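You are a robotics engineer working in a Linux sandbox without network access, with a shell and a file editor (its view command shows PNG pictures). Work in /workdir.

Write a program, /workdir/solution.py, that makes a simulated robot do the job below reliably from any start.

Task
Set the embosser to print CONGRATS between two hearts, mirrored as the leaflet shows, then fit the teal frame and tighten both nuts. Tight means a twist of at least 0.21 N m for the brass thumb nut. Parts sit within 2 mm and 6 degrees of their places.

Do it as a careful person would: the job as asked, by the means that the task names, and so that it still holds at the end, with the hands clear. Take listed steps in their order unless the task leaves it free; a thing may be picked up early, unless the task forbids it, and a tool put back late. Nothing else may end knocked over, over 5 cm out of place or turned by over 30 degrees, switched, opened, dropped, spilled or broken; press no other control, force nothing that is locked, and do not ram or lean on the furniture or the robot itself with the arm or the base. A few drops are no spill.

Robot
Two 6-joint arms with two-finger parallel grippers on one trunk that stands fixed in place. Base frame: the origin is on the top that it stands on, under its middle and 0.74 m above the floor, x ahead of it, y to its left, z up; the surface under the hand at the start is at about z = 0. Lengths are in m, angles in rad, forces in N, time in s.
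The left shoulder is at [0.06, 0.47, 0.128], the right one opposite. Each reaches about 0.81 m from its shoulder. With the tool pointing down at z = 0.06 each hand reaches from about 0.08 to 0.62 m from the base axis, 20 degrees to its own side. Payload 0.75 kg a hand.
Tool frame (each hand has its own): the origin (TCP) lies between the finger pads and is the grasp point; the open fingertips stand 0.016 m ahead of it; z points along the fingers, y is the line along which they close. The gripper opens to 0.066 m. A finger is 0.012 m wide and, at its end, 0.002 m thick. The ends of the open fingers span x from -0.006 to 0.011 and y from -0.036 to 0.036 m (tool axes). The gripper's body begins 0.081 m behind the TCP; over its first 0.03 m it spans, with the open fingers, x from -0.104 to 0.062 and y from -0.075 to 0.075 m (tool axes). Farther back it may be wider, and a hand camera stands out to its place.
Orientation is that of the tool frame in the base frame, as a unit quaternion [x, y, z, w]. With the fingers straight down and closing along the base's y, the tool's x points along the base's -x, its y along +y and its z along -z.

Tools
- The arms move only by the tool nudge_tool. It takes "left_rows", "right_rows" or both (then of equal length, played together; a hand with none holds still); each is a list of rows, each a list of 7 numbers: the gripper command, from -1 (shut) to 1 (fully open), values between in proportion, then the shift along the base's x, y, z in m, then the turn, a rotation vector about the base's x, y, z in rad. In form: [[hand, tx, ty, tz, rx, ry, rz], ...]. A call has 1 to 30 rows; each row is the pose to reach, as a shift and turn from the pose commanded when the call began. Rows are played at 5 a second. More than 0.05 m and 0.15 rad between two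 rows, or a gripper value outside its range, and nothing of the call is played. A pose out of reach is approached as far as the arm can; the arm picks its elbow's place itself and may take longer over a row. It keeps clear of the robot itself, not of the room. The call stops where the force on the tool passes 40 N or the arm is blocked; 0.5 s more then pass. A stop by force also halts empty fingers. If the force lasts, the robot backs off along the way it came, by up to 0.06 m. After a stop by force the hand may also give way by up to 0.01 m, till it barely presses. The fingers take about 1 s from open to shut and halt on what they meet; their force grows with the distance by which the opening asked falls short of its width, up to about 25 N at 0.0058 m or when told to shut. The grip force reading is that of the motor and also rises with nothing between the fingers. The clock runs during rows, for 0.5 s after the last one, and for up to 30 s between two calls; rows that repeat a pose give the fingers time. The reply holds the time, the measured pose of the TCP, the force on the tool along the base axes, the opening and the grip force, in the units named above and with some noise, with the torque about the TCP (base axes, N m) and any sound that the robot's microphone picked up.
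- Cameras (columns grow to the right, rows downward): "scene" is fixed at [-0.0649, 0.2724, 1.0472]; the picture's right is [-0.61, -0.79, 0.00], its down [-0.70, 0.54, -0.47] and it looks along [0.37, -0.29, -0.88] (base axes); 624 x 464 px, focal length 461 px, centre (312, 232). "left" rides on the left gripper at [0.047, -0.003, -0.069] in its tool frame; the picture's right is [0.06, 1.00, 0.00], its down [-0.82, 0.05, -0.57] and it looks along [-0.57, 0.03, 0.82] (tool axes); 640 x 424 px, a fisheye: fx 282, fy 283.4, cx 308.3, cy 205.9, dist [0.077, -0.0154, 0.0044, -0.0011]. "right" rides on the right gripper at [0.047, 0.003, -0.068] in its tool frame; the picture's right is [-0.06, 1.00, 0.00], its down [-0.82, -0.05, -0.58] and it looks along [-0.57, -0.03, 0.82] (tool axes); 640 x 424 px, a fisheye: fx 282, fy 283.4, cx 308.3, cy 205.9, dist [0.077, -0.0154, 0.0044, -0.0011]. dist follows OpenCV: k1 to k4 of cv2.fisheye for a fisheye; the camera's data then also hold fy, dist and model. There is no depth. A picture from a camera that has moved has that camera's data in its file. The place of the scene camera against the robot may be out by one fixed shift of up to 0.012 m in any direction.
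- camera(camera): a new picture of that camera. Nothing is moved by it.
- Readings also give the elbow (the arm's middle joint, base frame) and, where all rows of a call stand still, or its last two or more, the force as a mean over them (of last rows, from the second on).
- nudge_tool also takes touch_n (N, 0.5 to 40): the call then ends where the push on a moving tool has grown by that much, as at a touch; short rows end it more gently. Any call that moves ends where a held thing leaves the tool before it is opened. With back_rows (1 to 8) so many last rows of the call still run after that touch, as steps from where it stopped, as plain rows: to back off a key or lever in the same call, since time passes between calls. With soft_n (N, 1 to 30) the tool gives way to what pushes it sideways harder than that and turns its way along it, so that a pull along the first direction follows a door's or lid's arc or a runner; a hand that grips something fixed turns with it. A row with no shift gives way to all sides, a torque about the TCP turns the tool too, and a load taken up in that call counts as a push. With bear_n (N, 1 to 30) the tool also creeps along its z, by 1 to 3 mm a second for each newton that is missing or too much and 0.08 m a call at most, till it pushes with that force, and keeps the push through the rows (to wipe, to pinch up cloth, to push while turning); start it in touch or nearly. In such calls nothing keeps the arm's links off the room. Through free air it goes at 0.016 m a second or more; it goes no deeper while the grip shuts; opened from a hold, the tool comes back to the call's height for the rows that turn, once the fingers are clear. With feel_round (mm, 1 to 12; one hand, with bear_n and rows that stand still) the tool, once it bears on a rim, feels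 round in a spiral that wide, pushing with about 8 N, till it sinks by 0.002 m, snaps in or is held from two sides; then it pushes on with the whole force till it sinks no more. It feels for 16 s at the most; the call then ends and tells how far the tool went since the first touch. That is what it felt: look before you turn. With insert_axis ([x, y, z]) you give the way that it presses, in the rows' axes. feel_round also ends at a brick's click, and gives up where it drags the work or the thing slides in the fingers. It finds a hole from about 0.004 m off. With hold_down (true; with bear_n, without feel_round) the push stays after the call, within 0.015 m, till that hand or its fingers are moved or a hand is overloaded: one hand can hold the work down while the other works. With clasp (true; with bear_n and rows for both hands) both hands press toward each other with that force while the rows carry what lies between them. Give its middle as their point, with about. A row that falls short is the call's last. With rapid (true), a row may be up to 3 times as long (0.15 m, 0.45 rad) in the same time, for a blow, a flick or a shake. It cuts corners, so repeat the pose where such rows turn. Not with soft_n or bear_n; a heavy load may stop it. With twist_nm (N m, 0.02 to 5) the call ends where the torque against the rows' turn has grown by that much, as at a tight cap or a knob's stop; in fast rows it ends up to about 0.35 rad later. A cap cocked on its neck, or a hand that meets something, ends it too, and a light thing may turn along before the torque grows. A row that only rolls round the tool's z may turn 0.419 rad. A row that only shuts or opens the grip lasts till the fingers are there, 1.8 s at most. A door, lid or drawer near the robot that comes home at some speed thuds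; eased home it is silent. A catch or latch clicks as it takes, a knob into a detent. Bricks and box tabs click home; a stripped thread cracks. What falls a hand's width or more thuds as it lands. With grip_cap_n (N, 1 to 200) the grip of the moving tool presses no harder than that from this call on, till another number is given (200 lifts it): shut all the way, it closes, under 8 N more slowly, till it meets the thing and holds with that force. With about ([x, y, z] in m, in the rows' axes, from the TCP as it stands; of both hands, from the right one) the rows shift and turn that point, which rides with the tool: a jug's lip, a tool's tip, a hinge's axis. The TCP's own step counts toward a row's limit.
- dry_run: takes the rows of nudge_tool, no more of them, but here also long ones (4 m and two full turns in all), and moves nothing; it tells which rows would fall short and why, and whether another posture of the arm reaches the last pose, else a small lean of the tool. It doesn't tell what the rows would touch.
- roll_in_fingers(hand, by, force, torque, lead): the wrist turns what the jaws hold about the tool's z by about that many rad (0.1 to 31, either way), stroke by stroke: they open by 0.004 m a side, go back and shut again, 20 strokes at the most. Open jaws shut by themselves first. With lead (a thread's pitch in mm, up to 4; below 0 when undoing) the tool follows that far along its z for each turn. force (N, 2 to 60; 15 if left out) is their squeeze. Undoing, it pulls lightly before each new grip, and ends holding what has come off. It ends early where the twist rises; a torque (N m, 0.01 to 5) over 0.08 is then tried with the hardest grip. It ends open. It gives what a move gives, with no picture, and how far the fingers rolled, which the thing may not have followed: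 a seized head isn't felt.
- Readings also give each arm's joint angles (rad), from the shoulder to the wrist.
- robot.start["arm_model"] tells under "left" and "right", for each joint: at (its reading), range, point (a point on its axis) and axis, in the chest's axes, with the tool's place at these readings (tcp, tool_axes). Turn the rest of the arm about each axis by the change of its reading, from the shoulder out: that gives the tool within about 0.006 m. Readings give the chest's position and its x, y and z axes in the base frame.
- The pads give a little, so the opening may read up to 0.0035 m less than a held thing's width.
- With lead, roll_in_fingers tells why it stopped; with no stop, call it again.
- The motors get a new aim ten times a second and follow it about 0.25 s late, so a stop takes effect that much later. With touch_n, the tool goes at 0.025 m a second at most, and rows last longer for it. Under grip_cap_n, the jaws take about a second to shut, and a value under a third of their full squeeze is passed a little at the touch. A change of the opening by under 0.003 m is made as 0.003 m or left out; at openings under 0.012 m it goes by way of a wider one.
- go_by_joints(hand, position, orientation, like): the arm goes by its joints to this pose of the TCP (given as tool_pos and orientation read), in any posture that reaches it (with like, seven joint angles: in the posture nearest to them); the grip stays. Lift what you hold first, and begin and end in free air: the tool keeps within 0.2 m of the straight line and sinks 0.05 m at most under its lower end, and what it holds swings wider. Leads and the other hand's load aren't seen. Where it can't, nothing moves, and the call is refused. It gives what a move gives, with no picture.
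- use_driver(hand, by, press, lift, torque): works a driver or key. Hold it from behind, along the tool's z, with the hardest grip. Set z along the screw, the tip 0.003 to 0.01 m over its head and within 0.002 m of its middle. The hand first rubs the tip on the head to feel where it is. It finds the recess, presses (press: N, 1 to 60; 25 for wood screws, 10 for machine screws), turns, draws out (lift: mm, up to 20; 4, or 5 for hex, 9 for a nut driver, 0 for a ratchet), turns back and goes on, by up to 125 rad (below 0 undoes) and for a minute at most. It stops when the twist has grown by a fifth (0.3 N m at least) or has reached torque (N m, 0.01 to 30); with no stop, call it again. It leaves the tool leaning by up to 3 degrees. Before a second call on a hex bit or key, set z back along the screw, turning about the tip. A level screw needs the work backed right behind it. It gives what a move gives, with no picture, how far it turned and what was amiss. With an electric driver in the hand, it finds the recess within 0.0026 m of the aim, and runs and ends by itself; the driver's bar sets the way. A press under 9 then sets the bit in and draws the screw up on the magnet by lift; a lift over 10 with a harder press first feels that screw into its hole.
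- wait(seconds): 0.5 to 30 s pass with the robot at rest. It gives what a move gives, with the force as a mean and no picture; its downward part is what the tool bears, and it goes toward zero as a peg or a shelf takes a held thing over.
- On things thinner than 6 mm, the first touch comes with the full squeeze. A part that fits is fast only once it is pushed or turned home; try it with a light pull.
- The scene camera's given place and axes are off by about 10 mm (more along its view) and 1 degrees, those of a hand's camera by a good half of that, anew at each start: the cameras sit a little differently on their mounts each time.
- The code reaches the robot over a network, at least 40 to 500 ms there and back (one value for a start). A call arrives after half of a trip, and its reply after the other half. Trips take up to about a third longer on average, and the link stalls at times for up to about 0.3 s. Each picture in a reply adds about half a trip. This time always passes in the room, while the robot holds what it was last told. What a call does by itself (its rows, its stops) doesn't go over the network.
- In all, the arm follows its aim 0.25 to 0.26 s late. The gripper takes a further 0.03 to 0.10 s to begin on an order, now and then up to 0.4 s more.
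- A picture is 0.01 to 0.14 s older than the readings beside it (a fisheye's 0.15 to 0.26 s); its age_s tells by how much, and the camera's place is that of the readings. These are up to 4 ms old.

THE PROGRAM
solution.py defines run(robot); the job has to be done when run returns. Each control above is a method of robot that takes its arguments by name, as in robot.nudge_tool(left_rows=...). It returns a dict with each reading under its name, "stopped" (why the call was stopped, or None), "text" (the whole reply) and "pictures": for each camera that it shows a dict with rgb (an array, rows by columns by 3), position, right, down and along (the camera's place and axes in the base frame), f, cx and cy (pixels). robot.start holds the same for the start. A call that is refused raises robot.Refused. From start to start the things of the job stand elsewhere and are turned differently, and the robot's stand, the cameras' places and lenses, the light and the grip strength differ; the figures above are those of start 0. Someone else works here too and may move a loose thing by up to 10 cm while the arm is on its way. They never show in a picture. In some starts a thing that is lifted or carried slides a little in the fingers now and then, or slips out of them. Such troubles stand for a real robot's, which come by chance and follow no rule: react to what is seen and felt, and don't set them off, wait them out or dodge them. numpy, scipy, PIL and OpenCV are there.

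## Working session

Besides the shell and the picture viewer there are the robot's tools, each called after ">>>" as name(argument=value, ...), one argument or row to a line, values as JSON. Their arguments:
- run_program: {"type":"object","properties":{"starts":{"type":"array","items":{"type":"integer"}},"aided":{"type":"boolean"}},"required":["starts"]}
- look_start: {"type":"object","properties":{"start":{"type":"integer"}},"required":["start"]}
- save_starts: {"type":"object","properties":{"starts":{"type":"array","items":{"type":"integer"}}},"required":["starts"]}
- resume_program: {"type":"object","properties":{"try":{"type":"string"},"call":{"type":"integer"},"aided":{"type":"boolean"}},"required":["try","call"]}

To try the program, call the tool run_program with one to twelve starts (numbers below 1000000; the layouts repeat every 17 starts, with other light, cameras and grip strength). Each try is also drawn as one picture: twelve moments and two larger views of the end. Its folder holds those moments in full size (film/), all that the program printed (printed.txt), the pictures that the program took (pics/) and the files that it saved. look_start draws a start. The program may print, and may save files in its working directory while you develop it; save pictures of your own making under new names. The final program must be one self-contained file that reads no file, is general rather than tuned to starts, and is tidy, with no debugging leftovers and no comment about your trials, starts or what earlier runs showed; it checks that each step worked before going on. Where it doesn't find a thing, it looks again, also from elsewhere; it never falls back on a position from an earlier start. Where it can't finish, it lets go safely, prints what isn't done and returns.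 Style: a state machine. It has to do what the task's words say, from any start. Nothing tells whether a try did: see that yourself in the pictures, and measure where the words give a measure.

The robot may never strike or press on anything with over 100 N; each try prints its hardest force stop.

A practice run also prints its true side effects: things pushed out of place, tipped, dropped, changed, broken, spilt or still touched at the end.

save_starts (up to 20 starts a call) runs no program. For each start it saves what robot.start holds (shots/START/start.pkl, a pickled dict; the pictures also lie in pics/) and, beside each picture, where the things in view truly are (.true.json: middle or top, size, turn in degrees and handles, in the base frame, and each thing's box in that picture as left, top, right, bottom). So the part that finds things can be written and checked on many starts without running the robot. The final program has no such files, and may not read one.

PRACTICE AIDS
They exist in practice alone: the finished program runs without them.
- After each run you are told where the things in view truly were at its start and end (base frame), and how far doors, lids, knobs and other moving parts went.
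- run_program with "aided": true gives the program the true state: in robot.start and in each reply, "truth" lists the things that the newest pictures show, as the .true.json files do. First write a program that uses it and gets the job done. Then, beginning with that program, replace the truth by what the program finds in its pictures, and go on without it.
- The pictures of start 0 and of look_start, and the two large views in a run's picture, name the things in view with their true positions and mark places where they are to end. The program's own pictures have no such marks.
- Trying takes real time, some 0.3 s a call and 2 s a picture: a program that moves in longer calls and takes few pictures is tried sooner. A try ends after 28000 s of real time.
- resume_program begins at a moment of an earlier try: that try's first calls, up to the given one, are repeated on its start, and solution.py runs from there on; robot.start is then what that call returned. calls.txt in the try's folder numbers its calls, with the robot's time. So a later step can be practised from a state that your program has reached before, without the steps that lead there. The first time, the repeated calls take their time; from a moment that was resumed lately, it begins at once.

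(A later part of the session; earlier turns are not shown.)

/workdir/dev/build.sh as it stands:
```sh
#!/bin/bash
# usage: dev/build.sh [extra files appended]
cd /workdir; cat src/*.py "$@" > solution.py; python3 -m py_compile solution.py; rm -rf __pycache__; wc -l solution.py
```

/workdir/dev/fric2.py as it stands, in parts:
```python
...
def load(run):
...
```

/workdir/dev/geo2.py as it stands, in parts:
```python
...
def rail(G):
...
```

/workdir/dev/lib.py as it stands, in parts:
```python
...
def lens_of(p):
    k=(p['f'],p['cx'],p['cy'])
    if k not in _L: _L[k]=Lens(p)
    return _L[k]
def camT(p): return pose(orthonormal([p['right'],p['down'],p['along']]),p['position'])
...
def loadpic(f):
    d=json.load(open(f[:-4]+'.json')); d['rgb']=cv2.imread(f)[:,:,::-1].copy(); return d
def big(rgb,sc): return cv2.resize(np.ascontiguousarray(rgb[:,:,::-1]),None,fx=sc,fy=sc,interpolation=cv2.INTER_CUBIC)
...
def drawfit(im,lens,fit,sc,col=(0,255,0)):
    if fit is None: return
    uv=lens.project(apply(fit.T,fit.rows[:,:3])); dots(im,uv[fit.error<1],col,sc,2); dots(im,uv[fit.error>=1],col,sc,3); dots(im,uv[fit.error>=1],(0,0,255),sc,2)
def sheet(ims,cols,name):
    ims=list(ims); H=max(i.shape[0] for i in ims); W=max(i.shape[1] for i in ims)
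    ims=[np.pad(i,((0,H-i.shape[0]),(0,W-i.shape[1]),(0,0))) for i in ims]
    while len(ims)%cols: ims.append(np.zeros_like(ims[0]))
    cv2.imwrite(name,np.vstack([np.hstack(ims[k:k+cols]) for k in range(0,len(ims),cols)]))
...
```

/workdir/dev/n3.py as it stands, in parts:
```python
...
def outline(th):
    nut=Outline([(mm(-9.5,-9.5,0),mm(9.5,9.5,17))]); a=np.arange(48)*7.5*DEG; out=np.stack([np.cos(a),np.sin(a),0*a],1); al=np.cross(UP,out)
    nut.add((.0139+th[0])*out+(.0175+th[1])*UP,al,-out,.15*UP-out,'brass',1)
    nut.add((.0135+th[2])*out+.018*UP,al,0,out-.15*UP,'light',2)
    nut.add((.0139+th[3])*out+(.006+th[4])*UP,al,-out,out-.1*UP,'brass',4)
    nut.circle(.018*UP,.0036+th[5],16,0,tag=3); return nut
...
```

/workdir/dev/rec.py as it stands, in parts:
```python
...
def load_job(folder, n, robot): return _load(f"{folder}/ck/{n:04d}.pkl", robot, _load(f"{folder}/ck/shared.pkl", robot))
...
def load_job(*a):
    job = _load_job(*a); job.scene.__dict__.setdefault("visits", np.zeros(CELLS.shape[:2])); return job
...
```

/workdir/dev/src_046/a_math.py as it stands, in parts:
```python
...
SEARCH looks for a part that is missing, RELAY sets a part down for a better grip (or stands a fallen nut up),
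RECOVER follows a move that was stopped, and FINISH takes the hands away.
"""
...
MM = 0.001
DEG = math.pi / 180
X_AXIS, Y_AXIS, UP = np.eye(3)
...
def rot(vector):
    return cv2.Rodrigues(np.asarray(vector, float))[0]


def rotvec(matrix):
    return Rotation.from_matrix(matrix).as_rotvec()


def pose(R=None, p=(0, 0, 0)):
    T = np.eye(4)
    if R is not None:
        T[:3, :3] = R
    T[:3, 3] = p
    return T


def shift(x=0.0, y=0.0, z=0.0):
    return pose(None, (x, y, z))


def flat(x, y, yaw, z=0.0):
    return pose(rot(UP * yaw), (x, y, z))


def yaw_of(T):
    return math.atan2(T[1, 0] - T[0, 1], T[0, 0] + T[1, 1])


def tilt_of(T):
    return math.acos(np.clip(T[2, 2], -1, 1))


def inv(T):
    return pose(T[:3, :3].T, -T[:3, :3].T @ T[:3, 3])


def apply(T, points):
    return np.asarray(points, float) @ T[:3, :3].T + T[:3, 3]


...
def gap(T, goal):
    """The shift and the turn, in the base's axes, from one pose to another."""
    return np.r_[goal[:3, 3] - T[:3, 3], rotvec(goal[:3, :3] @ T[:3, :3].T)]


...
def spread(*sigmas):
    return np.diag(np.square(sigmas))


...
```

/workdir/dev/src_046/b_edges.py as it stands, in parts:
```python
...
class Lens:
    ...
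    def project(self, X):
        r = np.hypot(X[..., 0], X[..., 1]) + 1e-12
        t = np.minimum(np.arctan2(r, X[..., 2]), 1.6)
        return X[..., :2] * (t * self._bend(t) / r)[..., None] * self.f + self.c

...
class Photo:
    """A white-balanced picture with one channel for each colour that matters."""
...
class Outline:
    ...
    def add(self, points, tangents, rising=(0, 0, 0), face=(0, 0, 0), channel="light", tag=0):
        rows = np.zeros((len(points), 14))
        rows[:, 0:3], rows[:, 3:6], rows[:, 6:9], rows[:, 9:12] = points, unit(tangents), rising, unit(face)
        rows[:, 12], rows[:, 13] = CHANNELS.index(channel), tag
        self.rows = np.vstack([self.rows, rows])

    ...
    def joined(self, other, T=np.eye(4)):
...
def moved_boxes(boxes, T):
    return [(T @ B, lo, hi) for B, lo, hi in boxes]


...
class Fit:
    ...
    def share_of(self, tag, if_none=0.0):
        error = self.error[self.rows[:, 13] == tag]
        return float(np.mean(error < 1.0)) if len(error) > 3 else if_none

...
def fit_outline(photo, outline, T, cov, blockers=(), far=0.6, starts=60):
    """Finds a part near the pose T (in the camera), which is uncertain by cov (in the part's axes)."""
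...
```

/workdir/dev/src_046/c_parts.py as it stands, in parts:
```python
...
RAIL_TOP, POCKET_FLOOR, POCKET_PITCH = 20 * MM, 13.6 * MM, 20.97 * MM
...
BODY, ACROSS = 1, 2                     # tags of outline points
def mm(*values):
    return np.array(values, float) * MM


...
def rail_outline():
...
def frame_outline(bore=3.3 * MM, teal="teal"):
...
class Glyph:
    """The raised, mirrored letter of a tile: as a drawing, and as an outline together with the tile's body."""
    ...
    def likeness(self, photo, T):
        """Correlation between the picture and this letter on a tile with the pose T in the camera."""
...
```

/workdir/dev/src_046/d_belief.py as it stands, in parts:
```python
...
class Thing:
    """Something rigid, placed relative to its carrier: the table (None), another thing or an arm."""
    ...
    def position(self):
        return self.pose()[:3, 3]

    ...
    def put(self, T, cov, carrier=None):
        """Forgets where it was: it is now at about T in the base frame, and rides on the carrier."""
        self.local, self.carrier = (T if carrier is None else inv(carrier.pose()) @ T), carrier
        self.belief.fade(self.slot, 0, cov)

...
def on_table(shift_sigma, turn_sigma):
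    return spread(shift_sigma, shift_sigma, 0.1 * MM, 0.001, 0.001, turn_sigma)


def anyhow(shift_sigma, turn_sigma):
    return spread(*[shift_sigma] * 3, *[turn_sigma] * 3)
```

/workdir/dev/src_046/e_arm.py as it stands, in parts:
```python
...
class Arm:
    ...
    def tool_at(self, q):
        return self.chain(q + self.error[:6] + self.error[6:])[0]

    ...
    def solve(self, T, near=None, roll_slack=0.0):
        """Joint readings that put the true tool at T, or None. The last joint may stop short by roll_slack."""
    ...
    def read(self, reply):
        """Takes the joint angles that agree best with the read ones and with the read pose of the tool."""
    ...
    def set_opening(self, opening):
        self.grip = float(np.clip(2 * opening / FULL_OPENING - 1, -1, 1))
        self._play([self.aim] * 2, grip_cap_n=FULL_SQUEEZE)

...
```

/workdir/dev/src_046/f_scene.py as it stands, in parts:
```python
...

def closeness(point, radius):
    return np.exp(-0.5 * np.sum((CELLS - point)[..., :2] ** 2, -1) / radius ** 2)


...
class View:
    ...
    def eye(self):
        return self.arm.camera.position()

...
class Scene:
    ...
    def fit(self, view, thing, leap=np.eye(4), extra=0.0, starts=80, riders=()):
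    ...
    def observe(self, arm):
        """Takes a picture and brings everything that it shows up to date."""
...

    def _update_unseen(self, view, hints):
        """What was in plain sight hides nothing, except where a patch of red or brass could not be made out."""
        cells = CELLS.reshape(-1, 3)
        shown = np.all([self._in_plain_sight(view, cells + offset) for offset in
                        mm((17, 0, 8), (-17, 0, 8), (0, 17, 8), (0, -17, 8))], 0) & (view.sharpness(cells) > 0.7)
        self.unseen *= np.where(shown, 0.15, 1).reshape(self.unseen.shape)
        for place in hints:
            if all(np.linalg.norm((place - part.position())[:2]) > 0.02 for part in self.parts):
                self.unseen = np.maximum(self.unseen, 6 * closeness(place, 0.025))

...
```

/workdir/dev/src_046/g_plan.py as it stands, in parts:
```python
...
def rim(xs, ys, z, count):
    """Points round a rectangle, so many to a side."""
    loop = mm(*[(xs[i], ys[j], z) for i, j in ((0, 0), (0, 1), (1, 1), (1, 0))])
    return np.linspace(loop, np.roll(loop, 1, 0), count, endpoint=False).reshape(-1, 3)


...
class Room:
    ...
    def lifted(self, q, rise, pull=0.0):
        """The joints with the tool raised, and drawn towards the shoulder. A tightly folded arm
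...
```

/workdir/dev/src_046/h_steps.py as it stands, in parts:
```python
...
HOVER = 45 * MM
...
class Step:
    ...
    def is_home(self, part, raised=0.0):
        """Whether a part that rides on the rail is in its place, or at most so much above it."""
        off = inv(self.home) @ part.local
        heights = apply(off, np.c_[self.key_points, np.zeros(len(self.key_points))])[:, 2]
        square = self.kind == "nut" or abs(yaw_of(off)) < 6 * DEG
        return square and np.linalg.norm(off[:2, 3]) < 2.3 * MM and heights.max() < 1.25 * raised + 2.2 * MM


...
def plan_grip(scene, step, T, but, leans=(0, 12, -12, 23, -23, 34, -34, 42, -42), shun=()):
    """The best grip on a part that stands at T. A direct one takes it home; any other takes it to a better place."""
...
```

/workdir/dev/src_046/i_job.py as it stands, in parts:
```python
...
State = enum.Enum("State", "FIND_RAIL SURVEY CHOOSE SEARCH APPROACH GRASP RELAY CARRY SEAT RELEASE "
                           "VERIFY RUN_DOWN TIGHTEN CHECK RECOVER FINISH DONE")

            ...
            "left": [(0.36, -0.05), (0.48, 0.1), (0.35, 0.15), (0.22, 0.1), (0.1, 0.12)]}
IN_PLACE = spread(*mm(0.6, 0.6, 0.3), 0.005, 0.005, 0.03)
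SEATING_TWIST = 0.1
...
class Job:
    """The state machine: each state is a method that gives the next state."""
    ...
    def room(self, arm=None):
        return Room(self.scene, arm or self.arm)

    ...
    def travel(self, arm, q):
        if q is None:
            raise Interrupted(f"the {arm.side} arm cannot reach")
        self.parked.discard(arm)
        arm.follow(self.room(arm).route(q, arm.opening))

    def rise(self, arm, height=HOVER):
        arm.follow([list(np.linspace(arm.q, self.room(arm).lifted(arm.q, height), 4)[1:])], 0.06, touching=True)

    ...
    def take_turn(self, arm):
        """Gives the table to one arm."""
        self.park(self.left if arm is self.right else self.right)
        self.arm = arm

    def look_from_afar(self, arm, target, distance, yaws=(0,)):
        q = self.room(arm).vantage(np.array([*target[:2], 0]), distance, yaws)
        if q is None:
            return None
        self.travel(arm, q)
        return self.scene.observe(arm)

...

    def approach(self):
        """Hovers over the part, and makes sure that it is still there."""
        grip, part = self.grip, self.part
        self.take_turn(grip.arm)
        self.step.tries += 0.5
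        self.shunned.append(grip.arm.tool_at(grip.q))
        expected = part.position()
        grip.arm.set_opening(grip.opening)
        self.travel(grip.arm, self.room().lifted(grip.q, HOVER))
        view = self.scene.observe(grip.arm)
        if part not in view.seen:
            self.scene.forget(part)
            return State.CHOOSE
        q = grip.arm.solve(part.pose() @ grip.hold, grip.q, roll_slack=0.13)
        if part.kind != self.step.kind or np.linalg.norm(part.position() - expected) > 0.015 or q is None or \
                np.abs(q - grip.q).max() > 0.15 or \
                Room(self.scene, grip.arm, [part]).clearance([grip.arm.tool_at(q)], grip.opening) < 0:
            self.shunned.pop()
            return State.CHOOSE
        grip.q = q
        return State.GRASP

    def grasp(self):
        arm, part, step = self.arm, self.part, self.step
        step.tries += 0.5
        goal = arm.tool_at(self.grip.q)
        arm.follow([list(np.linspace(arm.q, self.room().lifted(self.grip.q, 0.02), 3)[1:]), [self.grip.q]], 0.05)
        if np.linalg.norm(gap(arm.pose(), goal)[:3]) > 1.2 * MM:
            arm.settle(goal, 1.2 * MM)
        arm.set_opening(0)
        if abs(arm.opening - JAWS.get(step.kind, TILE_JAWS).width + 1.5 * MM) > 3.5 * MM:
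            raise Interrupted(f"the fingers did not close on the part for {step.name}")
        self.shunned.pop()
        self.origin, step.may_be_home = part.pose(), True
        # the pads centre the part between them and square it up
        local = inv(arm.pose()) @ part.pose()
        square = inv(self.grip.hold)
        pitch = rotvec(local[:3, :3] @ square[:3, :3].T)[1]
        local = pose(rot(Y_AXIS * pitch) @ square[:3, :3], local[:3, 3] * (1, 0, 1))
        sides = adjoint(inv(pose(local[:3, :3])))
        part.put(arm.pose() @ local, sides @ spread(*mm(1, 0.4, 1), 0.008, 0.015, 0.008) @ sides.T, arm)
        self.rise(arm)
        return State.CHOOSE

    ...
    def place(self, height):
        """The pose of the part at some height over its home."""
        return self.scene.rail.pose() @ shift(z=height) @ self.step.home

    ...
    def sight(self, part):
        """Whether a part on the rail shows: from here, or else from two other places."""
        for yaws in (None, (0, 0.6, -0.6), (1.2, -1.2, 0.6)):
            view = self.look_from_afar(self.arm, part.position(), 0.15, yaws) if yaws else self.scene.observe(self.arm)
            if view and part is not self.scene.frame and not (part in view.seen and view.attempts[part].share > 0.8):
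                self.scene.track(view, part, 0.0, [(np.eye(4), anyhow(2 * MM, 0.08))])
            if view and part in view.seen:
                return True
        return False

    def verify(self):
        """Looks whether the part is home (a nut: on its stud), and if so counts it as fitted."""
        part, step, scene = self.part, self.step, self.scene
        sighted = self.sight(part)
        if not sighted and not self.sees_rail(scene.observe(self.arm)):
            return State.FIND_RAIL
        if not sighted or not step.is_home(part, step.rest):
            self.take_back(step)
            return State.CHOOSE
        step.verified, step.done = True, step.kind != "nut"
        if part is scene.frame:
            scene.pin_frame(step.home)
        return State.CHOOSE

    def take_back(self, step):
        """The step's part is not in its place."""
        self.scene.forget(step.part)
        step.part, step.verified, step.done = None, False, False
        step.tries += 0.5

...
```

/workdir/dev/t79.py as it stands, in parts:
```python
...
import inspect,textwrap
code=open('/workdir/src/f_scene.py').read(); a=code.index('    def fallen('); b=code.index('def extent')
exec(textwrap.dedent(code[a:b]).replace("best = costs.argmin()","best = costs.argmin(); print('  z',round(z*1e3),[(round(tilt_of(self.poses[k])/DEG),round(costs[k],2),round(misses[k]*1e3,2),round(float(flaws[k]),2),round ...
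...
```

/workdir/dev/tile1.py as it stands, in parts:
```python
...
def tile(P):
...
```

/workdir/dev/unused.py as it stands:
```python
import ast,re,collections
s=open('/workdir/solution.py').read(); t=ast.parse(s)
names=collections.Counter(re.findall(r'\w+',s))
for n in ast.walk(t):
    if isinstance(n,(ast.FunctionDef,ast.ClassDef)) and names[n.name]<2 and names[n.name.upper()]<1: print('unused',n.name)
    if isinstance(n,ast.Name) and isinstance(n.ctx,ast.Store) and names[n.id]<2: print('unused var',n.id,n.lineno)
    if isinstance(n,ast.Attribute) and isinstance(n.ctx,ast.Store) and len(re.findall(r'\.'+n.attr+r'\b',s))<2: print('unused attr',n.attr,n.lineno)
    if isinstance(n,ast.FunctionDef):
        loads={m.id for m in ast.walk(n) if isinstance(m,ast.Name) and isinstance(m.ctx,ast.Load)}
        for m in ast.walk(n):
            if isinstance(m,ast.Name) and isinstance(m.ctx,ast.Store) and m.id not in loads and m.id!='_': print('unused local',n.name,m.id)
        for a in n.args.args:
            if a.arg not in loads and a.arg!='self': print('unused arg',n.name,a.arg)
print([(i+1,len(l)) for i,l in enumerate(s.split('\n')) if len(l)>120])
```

```bash
cd /workdir && python3 - <<'EOF'
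import re
def sub(f,a,b):
    s=open(f).read(); assert s.count(a)==1,(f,a,s.count(a)); open(f,'w').write(s.replace(a,b))
sub('src/f_scene.py','''def closeness(point, radius):''','''def cockings():
    """The like for a tile that has one edge of its foot in its pocket and the other on the rim."""
    return [(shift(*edge) @ pose(rot(0.25 * np.cross(UP, np.sign(edge)))) @ shift(*-edge), anyhow(2 * MM, 0.08))
            for edge in mm((9, 0, 0), (-9, 0, 0), (0, 14, 0), (0, -14, 0))]


def closeness(point, radius):''')
EOF
grep -n "class Glyph" -A12 src/*.py | cut -d- -f3-; grep -n "self.glyphs *=" -B3 -A6 src/f_scene.py; grep -n "^def pocket" -A3 src/c_parts.py; grep -n "^def fit_outline" -A8 src/b_edges.py; grep -n "def _supports" -A12 src/f_scene.py; grep -n "class View" -A14 src/f_scene.py; cat runs/047_start207/pics/307_right.json | head -c 600; grep -n "def holds" -A12 src/h_steps.py
```

```text
src/c_parts.py:142:class Glyph:
    """The raised, mirrored letter of a tile: as a drawing, and as an outline together with the tile's body."""

    SIZE, CELL = 240, 0.1 * MM
    PATCH = np.stack([*np.meshgrid(*[np.linspace(-9.3, 9.3, 32) * MM] * 2), np.zeros((32, 32))], -1)

    def __init__(self, letter):
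        self.letter = letter
        ink = np.zeros((self.SIZE, self.SIZE), np.uint8)

        def cells(points):
            return np.round((mm(*points) * (-1, 1) / self.CELL + self.SIZE / 2) * 16).astype(np.int32)

178-    def __init__(self, robot):
179-        self.belief = Belief()
180-        self.arms = [Arm(robot, side, self.belief) for side in ("right", "left")]
181:        self.glyphs = {letter: Glyph(letter) for letter in STROKES}
182-        self.templates = np.array([[standard(glyph.drawn(1.15 * Glyph.PATCH @ rot(UP * yaw) + glyph.middle))
183-                                    for yaw in self.YAWS] for glyph in self.glyphs.values()])
184-        self.nut_outline, self.lies = nut_outline(), Lies()
185-        self.nut_lost = False               # from then on a nut may have fallen over
186-        self.rail = self.frame = self.leaflet = None
187-        self.parts = []                     # tiles and nuts
24:def pocket(index):
25-    return shift((4.5 - index) * POCKET_PITCH, 0, POCKET_FLOOR)
26-
27-
198:def fit_outline(photo, outline, T, cov, blockers=(), far=0.6, starts=60):
199-    """Finds a part near the pose T (in the camera), which is uncertain by cov (in the part's axes)."""
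200-    prior = np.linalg.inv(cov)
201-    rng = np.random.default_rng(0)
202-    total = np.zeros(6)
203-    found = edge_candidates(photo, outline, T, 1, blockers, far)
204-    if found is None:
205-        return None
206-    wide = float(np.clip(2.5 * np.sqrt(np.percentile(np.einsum("ni,ij,nj->n", found[1], cov, found[1]), 80)), 3, 40))
428:    def _supports(self, view, ray, height):
429-        """The heights at which a part that is seen along this ray may stand."""
430-        heights = [0.0]
431-        for thing, top, half in ((self.rail, RAIL_TOP, mm(165, 32)), (self.frame, FRAME_HEIGHT, mm(163, 26))):
432-            if thing and thing.carrier not in self.arms:
433-                z = thing.position()[2] + top
434-                if np.all(np.abs(apply(inv(thing.pose()), view.on_level(ray, z + height))[:2]) < half):
435-                    heights += [z, POCKET_FLOOR] if thing is self.rail else [z, z + NUT_REST] if thing.carrier else [z]
436-        return heights
437-
438-    def _in_plain_sight(self, view, points, but=None):
439-        boxes = [box for thing in self.things() if thing is not but for box in thing.boxes()] + self.clutter
440-        return view.photo.shows(view.pixels(points)) & ~hidden(points, view.eye(), boxes, 2 * MM)
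39:class View:
40-    """A picture of a hand camera, with that hand's fingers masked out."""
41-
42-    def __init__(self, arm, rgb):
43-        self.arm, self.photo = arm, Photo(rgb, arm.lens)
44-        self.hulls = [apply(arm.pose(), hull) for hull in finger_hulls(arm.opening)]
45-        self.photo.clear &= ~self.silhouette(self.hulls, 2)
46-        self.seen, self.attempts = set(), {}
47-
48-    def eye(self):
49-        return self.arm.camera.position()
50-
51-    def belies(self, thing):
52-        """Whether much of the thing should have shown, and little of it did."""
53-        fit = self.attempts.get(thing)
{"position": [0.414, 0.0092, 0.1523], "right": [0.9887, -0.1339, -0.0674], "down": [-0.0703, -0.8113, 0.5804], "along": [-0.1325, -0.5691, -0.8115], "f": 282.0, "cx": 308.3, "cy": 205.9, "fy": 283.4, "dist": [0.077, -0.0154, 0.0044, -0.0011], "model": "fisheye", "age_s": 0.182}66:    def holds(self, leans):
67-        """The poses of the tool in the axes of a part that stands, each with a cost and whether it may fit the part."""
68-        for lean, turn in itertools.product(np.array(leans) * DEG, self.turns):
69-            yield self.hold(turn, self.height + abs(lean) * 6 * MM, lean), 8 * abs(lean), abs(lean) <= self.fitting_lean
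70-
71-    def righting_holds(self, T):
72-        """The like for a nut that has fallen over: the holds in which it can be laid down more nearly upright."""
73-        tilt, heading = tilt_of(T), math.atan2(T[1, 2], T[0, 2])
74-        middle = inv(T) @ shift(*apply(T, 10.5 * MM * UP))
75-        for lean in np.array([12, 0, 23, -12, 34, -23]) * DEG:
76-            for turn in self.turns if tilt > 170 * DEG else (0, math.pi):
77-                hold = middle @ self.hold(heading + turn, 0, lean)
78-                left = tilt_of(laying(hold))
```

```bash
cd /workdir && cat > dev/t112.py <<'EOF'
exec(open('/workdir/dev/lib.py').read())
G={l:Glyph(l) for l in 'ATS♥'}; ims=[]
for n,uv in (('307_right',(303,168)),('309_right',(292,152)),('312_right',(397,99))):
    p=loadpic(f'/workdir/runs/047_start207/pics/{n}.png'); lens=lens_of(p); photo=Photo(p['rgb'],lens); C=camT(p)
    S=flat(.4,-.052,-math.pi/2,POCKET_FLOOR); T=inv(C)@S
    top=apply(T,25.3*MM*UP); best=None
    # shift the guess so that the S lies where it shows
    for _ in range(5):
        e=np.array(uv)-lens.project(apply(T,[25.3*MM*UP]))[0]; T=shift(e[0]*top[2]/282*.7,e[1]*top[2]/282*.7,0)@T
    o=G['S'].outline.joined(G['T'].outline,shift(POCKET_PITCH)).joined(G['A'].outline,shift(2*POCKET_PITCH))
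    f=fit_outline(photo,o,T,anyhow(3*MM,.05),starts=600); H=f.T@shift(-POCKET_PITCH)
    print(n,'row',f.count,round(f.share,2))
    res=[]
    for k,(leap,cov) in enumerate([(np.eye(4),anyhow(2*MM,.08))]+cockings()):
        bl=moved_boxes(G['S'].outline.boxes,inv(H@leap)@f.T)
        h=fit_outline(photo,G['♥'].outline,H@leap,cov+anyhow(.8*MM,.01),bl,starts=80); res.append(h)
        d=inv(H)@h.T; print('  ',k,h.count,round(h.share,2),round(h.share_of(ACROSS,1.),2),(d[:3,3]*1e3).round(1),rotvec(d[:3,:3]).round(2),'like %.2f'%G['♥'].likeness(photo,h.T))
    im=big(p['rgb'],4); drawfit(im,lens,max(res,key=lambda h:h.count*h.share),4); ims.append(im[max(uv[1]-75,0)*4:(uv[1]+35)*4,(uv[0]-55)*4:(uv[0]+60)*4])
sheet(ims,3,'/workdir/dev/a.png')
EOF
python3 dev/t112.py
```

```text
307_right row 235 0.71
   0 68 0.67 1.0 [-0.2 -0.1  2. ] [-0.03  0.14  0.01] like 0.94
   1 62 0.73 1.0 [-4.7 -0.1  3. ] [-0.03  0.34  0.01] like 0.98
   2 71 0.61 1.0 [-3.5  0.1  3.4] [-0.01 -0.26  0.06] like -0.13
   3 61 0.64 1.0 [ 1.2 -1.7  3. ] [-0.1   0.04 -0.02] like 0.90
   4 47 0.45 1.0 [0.3 0.4 2.3] [ 0.13 -0.05 -0.02] like 0.24
309_right row 216 0.72
   0 69 0.6 1.0 [-3.1 -0.9  1.2] [-0.17 -0.12  0.01] like -0.09
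   1 74 0.89 1.0 [-3.9 -0.3  0.9] [-0.02  0.34  0.01] like 0.97
   2 58 0.56 1.0 [-0.7 -0.4  1.5] [-0.03 -0.23  0.  ] like 0.01
   3 55 0.53 1.0 [-3.3 -2.6  3.3] [-0.25 -0.12  0.  ] like -0.11
   4 59 0.57 1.0 [-3.4  0.1  4.1] [ 0.2  -0.12  0.03] like -0.16
312_right row 281 0.76
   0 65 0.73 1.0 [ 3.2 -2.6 -0.8] [-0.12  0.04 -0.03] like 0.99
   1 58 0.79 1.0 [-1.  -2.7  2.2] [-0.11  0.26 -0.01] like 0.99
   2 26 0.3 1.0 [ 0.9 -2.1  3.8] [ 0.07 -0.21  0.01] like -0.02
   3 67 0.67 1.0 [ 1.4 -2.8  3.1] [-0.12  0.14  0.01] like 0.95
   4 57 0.57 1.0 [ 1.8 -1.7  4.4] [ 0.2   0.14 -0.02] like 0.04
```

View /workdir/dev/a.png

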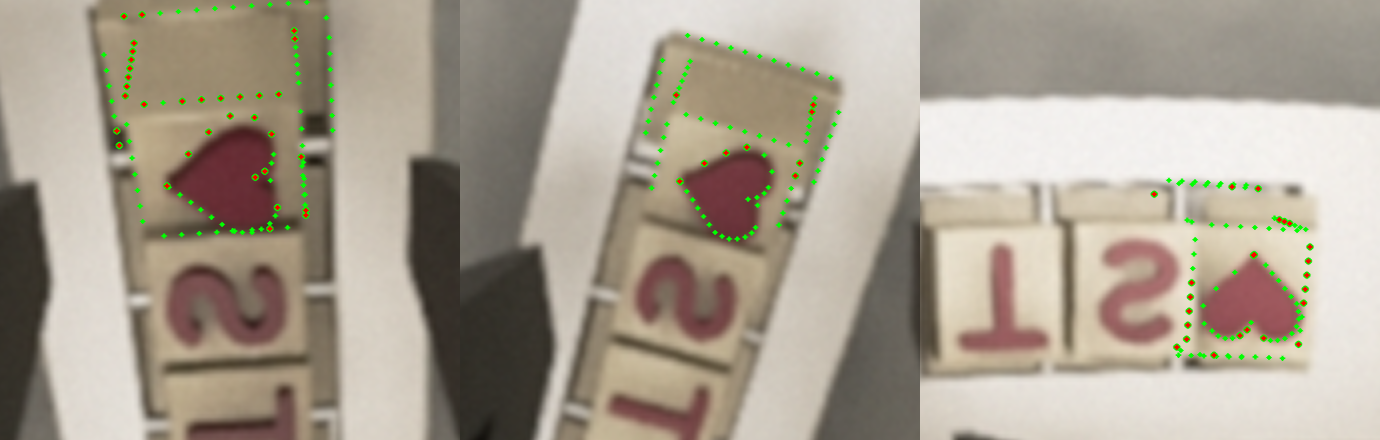

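```bash
cd /workdir && python3 - <<'EOF'
def sub(f,a,b):
    s=open(f).read(); assert s.count(a)==1,(f,a,s.count(a)); open(f,'w').write(s.replace(a,b))
F,I,A='src/f_scene.py','src/i_job.py','src/a_math.py'
sub(F,'pose(rot(0.25 * np.cross','pose(rot(0.28 * np.cross')
sub(F,'''    def _update_unseen(self, view, hints):''','''    def find_cocked(self, view, tile, home):
        """Looks for a lost tile that leans in the pocket which should be its home."""
        camera, glyph = view.arm.camera.pose(), self.glyphs[tile.kind]
        tile.put(home, anyhow(0.5 * MM, 0.01), self.rail)
        fits = [self.fit(view, tile, leap, cov) for leap, cov in cockings()]
        fits = [fit for fit in fits if fit and fit.share > 0.65 and glyph.likeness(view.photo, fit.T) > 0.85]
        best = max(fits, key=lambda fit: fit.share, default=None)
        if best is None or tilt_of(inv(home) @ camera @ best.T) < 0.16:
            return False
        tile.put(camera @ best.T, anyhow(1.5 * MM, 0.06), self.rail)
        self.parts = [part for part in self.parts if np.linalg.norm(part.position() - home[:3, 3]) > 0.013] + [tile]
        return True

    def _update_unseen(self, view, hints):''')
sub(I,'"VERIFY RUN_DOWN TIGHTEN','"VERIFY UNSEAT RUN_DOWN TIGHTEN')
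sub(I,'''            self.take_back(step)
            return State.CHOOSE
        step.verified''','''            self.take_back(step)
            return State.UNSEAT if step.kind in scene.glyphs else State.CHOOSE
        step.verified''')
sub(I,'''    def take_back(self, step):''','''    def unseat(self):
        """If the tile is cocked in its pocket, comes to lift it out again."""
        part, step, scene = self.part, self.step, self.scene
        views = (self.look_from_afar(self.arm, self.place(0)[:3, 3], 0.15, yaws) for yaws in SIDELONG)
        if not any(view and scene.find_cocked(view, part, self.place(0)) for view in views):
            return State.CHOOSE
        print(f"{step.name} is cocked in its pocket")
        step.part = part
        grip = plan_grip(scene, step, self.place(2 * MM), [part], leans=(0,))
        if grip is None:
            return State.CHOOSE
        self.grip, grip.direct = grip, False
        self.hover()
        q = grip.arm.solve(self.place(2 * MM) @ grip.hold, grip.q, roll_slack=0.13)
        if q is None:
            return State.CHOOSE
        grip.q = q
        return State.GRASP

    def take_back(self, step):''')
sub(I,'''    def approach(self):
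        """Hovers over the part, and makes sure that it is still there."""
        grip, part = self.grip, self.part
        self.take_turn(grip.arm)
        self.step.tries += 0.5
        self.shunned.append(grip.arm.tool_at(grip.q))
        expected = part.position()
        grip.arm.set_opening(grip.opening)
        self.travel(grip.arm, self.room().lifted(grip.q, HOVER))
        view = self.scene.observe(grip.arm)
        if part not in view.seen:
''','''    def hover(self):
        """Takes the open hand over the place of the grip, and gives the view from there."""
        grip = self.grip
        self.take_turn(grip.arm)
        self.step.tries += 0.5
        self.shunned.append(grip.arm.tool_at(grip.q))
        grip.arm.set_opening(grip.opening)
        self.travel(grip.arm, self.room().lifted(grip.q, HOVER))
        return self.scene.observe(grip.arm)

    def approach(self):
        """Hovers over the part, and makes sure that it is still there."""
        grip, part, expected = self.grip, self.part, self.part.position()
        if part not in self.hover().seen:
''')
sub(I,'''        self.origin, step.may_be_home = part.pose(), True
''','''        self.origin, step.may_be_home, step.part = part.pose(), True, None
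''')
sub(I,'for yaws in (None, (0, 0.6, -0.6), (1.2, -1.2, 0.6)):','for yaws in (None, *SIDELONG):')
sub(I,'IN_PLACE = spread(','SIDELONG = (0, 0.6, -0.6), (1.2, -1.2, 0.6)                             # headings for a second and a third look\nIN_PLACE = spread(')
sub(A,'''RECOVER follows a move that was stopped, and FINISH takes the hands away.''','''UNSEAT takes out a tile that is cocked in its pocket, RECOVER follows a stopped move, and FINISH takes the hands away.''')
EOF
sed -n '/^class Scene/,/def things/p' src/f_scene.py | tail -22; grep -n "^class Arm" -A62 src/e_arm.py | cut -d- -f2- | grep -n "start\|def \|read" ; grep -n "    def read" -A16 src/e_arm.py; grep camera runs/047_start207/calls.txt | tail -43 | head -3; grep -n "^def plan_grip" -A1 src/h_steps.py
```

```text
class Scene:
    """The things on the table, as the hand cameras have seen them."""

    YAWS = np.arange(48) * 7.5 * DEG

    def __init__(self, robot):
        self.belief = Belief()
        self.arms = [Arm(robot, side, self.belief) for side in ("right", "left")]
        self.glyphs = {letter: Glyph(letter) for letter in STROKES}
        self.templates = np.array([[standard(glyph.drawn(1.15 * Glyph.PATCH @ rot(UP * yaw) + glyph.middle))
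                                    for yaw in self.YAWS] for glyph in self.glyphs.values()])
        self.nut_outline, self.lies = nut_outline(), Lies()
        self.nut_lost = False               # from then on a nut may have fallen over
        self.rail = self.frame = self.leaflet = None
        self.parts = []                     # tiles and nuts
        self.clutter = []                   # boxes round other things that may stand tall
        self.unseen = np.ones(CELLS.shape[:2])      # for each cell of the table: how likely it hides a part
        self.visits = np.zeros(CELLS.shape[:2])     # and how often it has been searched since a part went missing
        for arm in self.arms:
            self.measure_mount(arm, robot.start["pictures"][arm.side]["rgb"])

    def things(self):
2:    """One arm. Its true joint angles are the read ones plus an error that the cameras measure."""
9:    def __init__(self, robot, side, belief):
11:        start, model = robot.start, robot.start["arm_model"][side]
12:        chest = pose(orthonormal(start["chest axes"]), start["chest position"])
22:        belief.enrol(self, spread(*np.array([1.2, 1.2, 1.5, 3, 3, 4]) * DEG, *self.WOBBLE))
23:        picture = start["pictures"][side]
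27:                            spread(*mm(4, 4, 7), 0.01, 0.01, 0.01), self)
30:        self.opening, self.grip = start[f"{side}_opening"], 1.0
37:    def chain(self, q):
46:    def tool_at(self, q):
49:    def pose(self):
52:    def sensitivity(self):
57:    def correct(self, step):
60:    def jacobian(self, q):
176:    def read(self, reply):
177-        """Takes the joint angles that agree best with the read ones and with the read pose of the tool."""
178-        side = self.side
179-        q = np.array(reply[f"{side}_joint angles"])[self.JOINTS]
180-        miss, J = self._miss(q, pose(Rotation.from_quat(reply[f"{side}_orientation"]).as_matrix(),
181-                                     reply[f"{side}_tool_pos"]))
182-        weighted = J.T / np.square([0.1 * MM, 0.0008]).repeat(3)
183-        q = q + np.linalg.solve(weighted @ J + np.eye(6) / 0.0007 ** 2, weighted @ miss)
184-        travel = np.abs(q - self.q) @ [1, 1, 1, 1, 1, 0.3]
185-        keep = math.exp(-travel / 0.5 - min(travel, 0.02))
186-        self.error[6:] *= keep
187-        self.belief.fade(slice(self.slot.start + 6, self.slot.stop), keep, (1 - keep ** 2) * spread(*self.WOBBLE))
188-        self.q, self.opening = q, reply[f"{side}_opening"]
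189-        self.pressed = reply[f"{side}_wrist_force"][2] > 16 or np.linalg.norm(reply[f"{side}_torque"]) > 1.2
190-        return reply
191-
192-    def snap(self):
265 598.1 s camera
267 602.7 s camera
269 607.5 s camera
117:def plan_grip(scene, step, T, but, leans=(0, 12, -12, 23, -23, 34, -34, 42, -42), shun=()):
118-    """The best grip on a part that stands at T. A direct one takes it home; any other takes it to a better place."""
```

>>> save_starts(
  starts=[207],
)

```text
shots/207: start.pkl, pics/000_scene.true.json, pics/000_right.true.json, pics/000_left.true.json
```

```bash
cd /workdir && sed -n '/^class Arm/,/def chain/p' src/e_arm.py | sed -n 9,36p; sed -n '/def _play/,/def [a-z_]*(self.*):$/p' src/e_arm.py | head -45; cat > dev/cock.py <<'EOF'


def run(robot):
    import pickle, types
    now = robot.start
    class Wrap:
        start = pickle.load(open('/workdir/shots/207/start.pkl', 'rb'))
        def __getattr__(s, n): return getattr(robot, n)
    job = Job(Wrap()); sc = job.scene
    for arm in sc.arms:
        arm.read(now); arm.aim = arm.q.copy()
    job.right.grip = 2 * job.right.opening / 0.066 - 1
    job.parked.add(job.left)
    sc.rail = Thing(sc.belief, "rail", rail_outline(), flat(0.401, -0.125, -math.pi / 2), on_table(3 * MM, 0.02))
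    sc.frame = Thing(sc.belief, "frame", frame_outline(), flat(0.5, -0.161, -93 * DEG), on_table(3 * MM, 0.02))
    job.steps = job.steps[:10]
    for i, step in enumerate(job.steps):
        step.home = step.homes[0]
        part = Thing(sc.belief, step.kind, sc.glyphs[step.kind].outline, np.eye(4), np.eye(6))
        part.put(sc.rail.pose() @ step.home, IN_PLACE, sc.rail); sc.parts.append(part)
        step.part, step.may_be_home = part, True
        step.verified = step.done = i < 9
    job.rise(job.right)
    job.surveyed = True
    for name in [s.name.lower() for s in State if s is not State.DONE]:
        def logged(f=getattr(job, name), name=name):
            r = f(); p = job.part
            print(name, '>', r.name, job.step and job.step.tries, p and ((gap(job.place(0), p.pose()) * [1e3, 1e3, 1e3, 1, 1, 1]).round(2).tolist()), flush=True)
            return r
        setattr(job, name, logged)
    job.run()
EOF
dev/build.sh dev/cock.py; awk 'length>120' src/*.py
```

```text
    def __init__(self, robot, side, belief):
        self.robot, self.side, self.belief = robot, side, belief
        start, model = robot.start, robot.start["arm_model"][side]
        chest = pose(orthonormal(start["chest axes"]), start["chest position"])
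        self.home = np.array(model["at"])[self.JOINTS]
        self.limits = np.array(model["range"])[self.JOINTS].T
        self.points = apply(chest, np.array(model["point"])[self.JOINTS])
        self.axes = unit(np.array(model["axis"])[self.JOINTS] @ chest[:3, :3].T)
        self.home_pose = chest @ pose(orthonormal(model["tool_axes"]), model["tcp"])
        self.shoulder = self.points[1]
        self.roll_way = np.eye(6)[5] * np.sign(self.axes[5] @ self.home_pose[:3, 2])

        self.error = np.zeros(12)           # a lasting part, and a part that changes with the posture
        belief.enrol(self, spread(*np.array([1.2, 1.2, 1.5, 3, 3, 4]) * DEG, *self.WOBBLE))
        picture = start["pictures"][side]
        self.lens = Lens(picture)
        given = pose(orthonormal([picture["right"], picture["down"], picture["along"]]), picture["position"])
        self.camera = Thing(belief, "camera", None, inv(self.home_pose) @ given,
                            spread(*mm(4, 4, 7), 0.01, 0.01, 0.01), self)

        self.q = self.home.copy()
        self.opening, self.grip = start[f"{side}_opening"], 1.0
        self.pressed = False                # harder than the joints' friction explains
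        self.drive, self.trim, self.at_rest = Drive(), np.zeros(6), np.zeros(6)
        self.aim = self.q + self.drive.lead(self.jacobian(self.q)[1])

    # -- kinematics

    def _play(self, aims, **options):
        reply = self.read(self.robot.nudge_tool(**self._rows(aims), **options))
        self.aim = aims[-1].copy()
        if reply["stopped"] or "out of reach" in reply["text"] or np.abs(self.aim - self.q).max() > 0.15:
            self.lose_aim()
            reason = reply["stopped"] or f"the {self.side} arm fell short"
            raise Bumped(reason) if "force on the tool" in reason or "blocked" in reason else Interrupted(reason)
        return reply

    def _drive(self, aims):
2389 solution.py
```

```bash
cd /workdir && grep -n "def lose_aim" -A8 src/e_arm.py; sed -i 's/arm.read(now); arm.aim = arm.q.copy()/arm.read(now); arm.aim = arm.q + arm.drive.lead(arm.jacobian(arm.q)[1])/' dev/cock.py && dev/build.sh dev/cock.py
```

```text
197:    def lose_aim(self):
198-        """After a stop the robot aims so as to stay where it is."""
199-        self.aim = self.q + self.drive.lead(self.jacobian(self.q)[1])
200-        self.drive.doubt_aim(2.5 * MM)
201-
202-    def _rows(self, aims):
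203-        base = self.chain(self.aim)[0]
204-        return {f"{self.side}_rows": [[self.grip, *gap(base, self.chain(aim)[0]).tolist()] for aim in aims]}
205-
2389 solution.py
```

>>> resume_program(
  try="047_start207",
  call=265,
  aided=false,
)

```text
start 207: the program ran to its end; ended at 641 s after 17 calls; force stops 0; side effects: none; picture: runs/049_start207/film.png
truly, at the start (base frame, m): embosser rail middle [0.401, -0.125, 0.021], turned -90.0 degrees; heart tile middle [0.32, -0.114, 0.013], turned 168.0 degrees; letter c tile middle [0.381, -0.322, 0.013], turned -175.0 degrees; letter o tile middle [0.306, -0.169, 0.013], turned 26.0 degrees; letter n tile middle [0.377, 0.1, 0.013], turned 95.0 degrees; letter g tile middle [0.345, 0.147, 0.013], turned -51.0 degrees; letter r tile middle [0.298, -0.39, 0.013], turned -135.0 degrees; letter a tile middle [0.196, -0.346, 0.013], turned 24.0 degrees; letter t tile middle [0.555, -0.428, 0.013], turned -40.0 degrees; letter s tile middle [0.195, 0.007, 0.013], turned -178.0 degrees; heart tile middle [0.213, -0.269, 0.013], turned -89.0 degrees; clamp frame middle [0.5, -0.161, 0.005], turned -93.0 degrees; brass thumb nut middle [0.5, 0.039, 0.009], turned 137.0 degrees; brass thumb nut middle [0.613, -0.379, 0.009], turned 78.0 degrees; letter e tile middle [0.288, -0.265, 0.013], turned -86.0 degrees; letter p tile middle [0.443, -0.35, 0.013], turned -97.0 degrees
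truly, at the end (base frame, m): embosser rail middle [0.401, -0.125, 0.021], turned -90.0 degrees; heart tile middle [0.402, -0.22, 0.027], turned -90.0 degrees; letter c tile middle [0.401, -0.199, 0.027], turned -89.0 degrees; letter o tile middle [0.401, -0.178, 0.027], turned -89.0 degrees; letter n tile middle [0.401, -0.156, 0.027], turned -90.0 degrees; letter g tile middle [0.401, -0.136, 0.027], turned -90.0 degrees; letter r tile middle [0.4, -0.114, 0.027], turned -90.0 degrees; letter a tile middle [0.4, -0.094, 0.027], turned -90.0 degrees; letter t tile middle [0.401, -0.072, 0.027], turned -90.0 degrees; letter s tile middle [0.4, -0.052, 0.027], turned -90.0 degrees; heart tile middle [0.4, -0.032, 0.029], turned -90.0 degrees; clamp frame middle [0.5, -0.161, 0.005], turned -93.0 degrees; brass thumb nut middle [0.5, 0.039, 0.009], turned 137.0 degrees; brass thumb nut middle [0.613, -0.379, 0.009], turned 78.0 degrees; bearing plate middle [0.293, 0.475, 0.005], turned -90.0 degrees; steel thumb nut middle [0.333, 0.335, 0.009], turned 90.0 degrees
truly, parts that move: pink fudge box inner wall turns from 90 (shut) to 0 (open) degrees: -0 at the start, -0 to -0 on the way, -0 at the end; pink fudge box wall top turns from 90 (shut) to 0 (open) degrees: -0 at the start, -0 to -0 on the way, -0 at the end
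find_rail > CHOOSE None None
choose > VERIFY 0 [0.0, 0.0, 0.0, 0.0, 0.0, 0.0]
verify > CHOOSE 0 [1.51, -1.62, -0.53, 0.17, -0.04, -0.01]
choose > CHECK 0 [1.51, -1.62, -0.53, 0.17, -0.04, -0.01]
check > FINISH 0 [1.2, -0.66, -1.3, 0.19, -0.02, -0.01]
finish > DONE 0 [1.2, -0.66, -1.3, 0.19, -0.02, -0.01]
the job is done
```

```bash
cd /workdir && python3 - <<'EOF'
def sub(f,a,b):
    s=open(f).read(); assert s.count(a)==1,(f,a,s.count(a)); open(f,'w').write(s.replace(a,b))
sub('src/h_steps.py','square = self.kind == "nut" or abs(yaw_of(off)) < 6 * DEG','square = self.kind == "nut" or abs(yaw_of(off)) < 6 * DEG and tilt_of(off) < 8 * DEG')
EOF
dev/build.sh dev/cock.py; cat > dev/t113.py <<'EOF'
__name__='x'; exec(open('/workdir/dev/rp.py').read())
tl=[]
for r in sorted(glob.glob('/workdir/runs/04[345]_*')):
    ks=sorted(int(f[:4]) for f in os.listdir(r+'/ck') if f[0] in '01')
    for k in (ks[len(ks)*6//10],ks[-1]):
        job=load_job(r,k,None)
        tl+=[tilt_of(inv(s.home)@s.part.local) for s in job.steps[:11] if s.done]
tl=np.sort(tl); print(len(tl),tl[-8:],np.percentile(tl,[50,90,99]))
EOF
timeout 40 python3 dev/t113.py 2>&1 | tail -3
```

```text
2389 solution.py
683 [0.  0.  0.  0.  0.  0.  0.  0.1] [0. 0. 0.]
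```

>>> resume_program(
  try="047_start207",
  call=265,
  aided=false,
)

```text
start 207: the program ran to its end; ended at 758 s after 68 calls; force stops 0; side effects: none; picture: runs/050_start207/film.png
truly, at the start (base frame, m): embosser rail middle [0.401, -0.125, 0.021], turned -90.0 degrees; heart tile middle [0.32, -0.114, 0.013], turned 168.0 degrees; letter c tile middle [0.381, -0.322, 0.013], turned -175.0 degrees; letter o tile middle [0.306, -0.169, 0.013], turned 26.0 degrees; letter n tile middle [0.377, 0.1, 0.013], turned 95.0 degrees; letter g tile middle [0.345, 0.147, 0.013], turned -51.0 degrees; letter r tile middle [0.298, -0.39, 0.013], turned -135.0 degrees; letter a tile middle [0.196, -0.346, 0.013], turned 24.0 degrees; letter t tile middle [0.555, -0.428, 0.013], turned -40.0 degrees; letter s tile middle [0.195, 0.007, 0.013], turned -178.0 degrees; heart tile middle [0.213, -0.269, 0.013], turned -89.0 degrees; clamp frame middle [0.5, -0.161, 0.005], turned -93.0 degrees; brass thumb nut middle [0.5, 0.039, 0.009], turned 137.0 degrees; brass thumb nut middle [0.613, -0.379, 0.009], turned 78.0 degrees; letter e tile middle [0.288, -0.265, 0.013], turned -86.0 degrees; letter p tile middle [0.443, -0.35, 0.013], turned -97.0 degrees
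truly, at the end (base frame, m): embosser rail middle [0.401, -0.125, 0.021], turned -90.0 degrees; heart tile middle [0.402, -0.22, 0.027], turned -90.0 degrees; letter c tile middle [0.401, -0.199, 0.027], turned -89.0 degrees; letter o tile middle [0.401, -0.178, 0.027], turned -89.0 degrees; letter n tile middle [0.401, -0.156, 0.027], turned -90.0 degrees; letter g tile middle [0.401, -0.136, 0.027], turned -90.0 degrees; letter r tile middle [0.4, -0.114, 0.027], turned -89.0 degrees; letter a tile middle [0.4, -0.094, 0.027], turned -90.0 degrees; letter t tile middle [0.401, -0.072, 0.027], turned -90.0 degrees; letter s tile middle [0.4, -0.052, 0.027], turned -90.0 degrees; heart tile middle [0.4, -0.03, 0.027], turned -89.0 degrees; clamp frame middle [0.5, -0.161, 0.005], turned -93.0 degrees; brass thumb nut middle [0.5, 0.039, 0.009], turned 137.0 degrees; brass thumb nut middle [0.613, -0.379, 0.009], turned 78.0 degrees; bearing plate middle [0.293, 0.475, 0.005], turned -90.0 degrees; steel thumb nut middle [0.333, 0.335, 0.009], turned 90.0 degrees
find_rail > CHOOSE None None
choose > VERIFY 0 [0.0, 0.0, 0.0, 0.0, 0.0, 0.0]
verify > UNSEAT 0.5 [1.64, -1.63, -0.4, 0.17, -0.05, -0.01]
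tile 10 (heart) is cocked in its pocket
unseat > GRASP 1.0 [0.86, 4.06, 2.56, 0.38, -0.02, 0.02]
GRASP: the fingers did not close on the part for tile 10 (heart)
recover > CHOOSE 2.0 [0.64, 4.06, 2.73, 0.38, -0.03, 0.01]
choose > VERIFY 2.0 [0.64, 4.06, 2.73, 0.38, -0.03, 0.01]
verify > UNSEAT 2.5 [0.81, 4.1, 3.19, 0.38, -0.04, 0.02]
tile 10 (heart) is cocked in its pocket
unseat > GRASP 3.0 [-0.93, 3.5, 2.08, 0.38, 0.04, -0.02]
grasp > CHOOSE 3.5 [0.92, 4.2, 47.32, 0.38, -0.0, -0.0]
choose > RELAY 3.5 [0.92, 4.2, 47.32, 0.38, -0.0, -0.0]
relay > CHOOSE 3.5 [-80.14, 28.79, -13.74, -0.0, 0.0, 0.78]
choose > SEARCH 3.5 [-80.14, 28.79, -13.74, -0.0, 0.0, 0.78]
search > CHOOSE 3.5 [-80.26, 28.63, -13.72, -0.0, 0.0, 0.78]
choose > SEARCH 3.5 [-80.26, 28.63, -13.72, -0.0, 0.0, 0.78]
search > CHOOSE 3.5 [-79.06, 27.67, -13.74, -0.0, 0.0, 0.78]
choose > APPROACH 3.5 [-81.47, 31.31, -13.75, -0.0, 0.0, 0.77]
approach > GRASP 4.0 [-81.47, 31.04, -13.88, -0.0, 0.0, 0.76]
grasp > CHOOSE 4.5 [-82.46, 30.16, 29.72, -0.0, 0.0, 0.76]
choose > CARRY 4.5 [-82.46, 30.16, 29.72, -0.0, 0.0, 0.76]
carry > SEAT 5.0 [-0.97, -0.26, 34.85, 0.01, 0.0, 0.01]
seat > RELEASE 5.0 [-0.52, -0.01, 2.53, -0.0, 0.01, -0.0]
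release > VERIFY 5.0 [0.0, -0.0, 0.0, -0.0, -0.0, -0.0]
verify > CHOOSE 5.0 [-0.17, 0.01, -0.27, -0.01, -0.0, 0.0]
choose > CHECK 5.0 [-0.17, 0.01, -0.27, -0.01, -0.0, 0.0]
check > FINISH 5.0 [-0.11, 0.2, -0.37, -0.01, -0.0, 0.0]
finish > DONE 5.0 [-0.11, 0.2, -0.37, -0.01, -0.0, 0.0]
the job is done
```

```bash
cd /workdir && dev/build.sh && python3 dev/unused.py; awk 'length>120' solution.py | wc -l; grep -cE "pickle|open\(|shots" solution.py; tail -3 solution.py; cp solution.py dev/solution_051.py
```

```text
2358 solution.py
[]
0
0

def run(robot):
    Job(robot).run()
```

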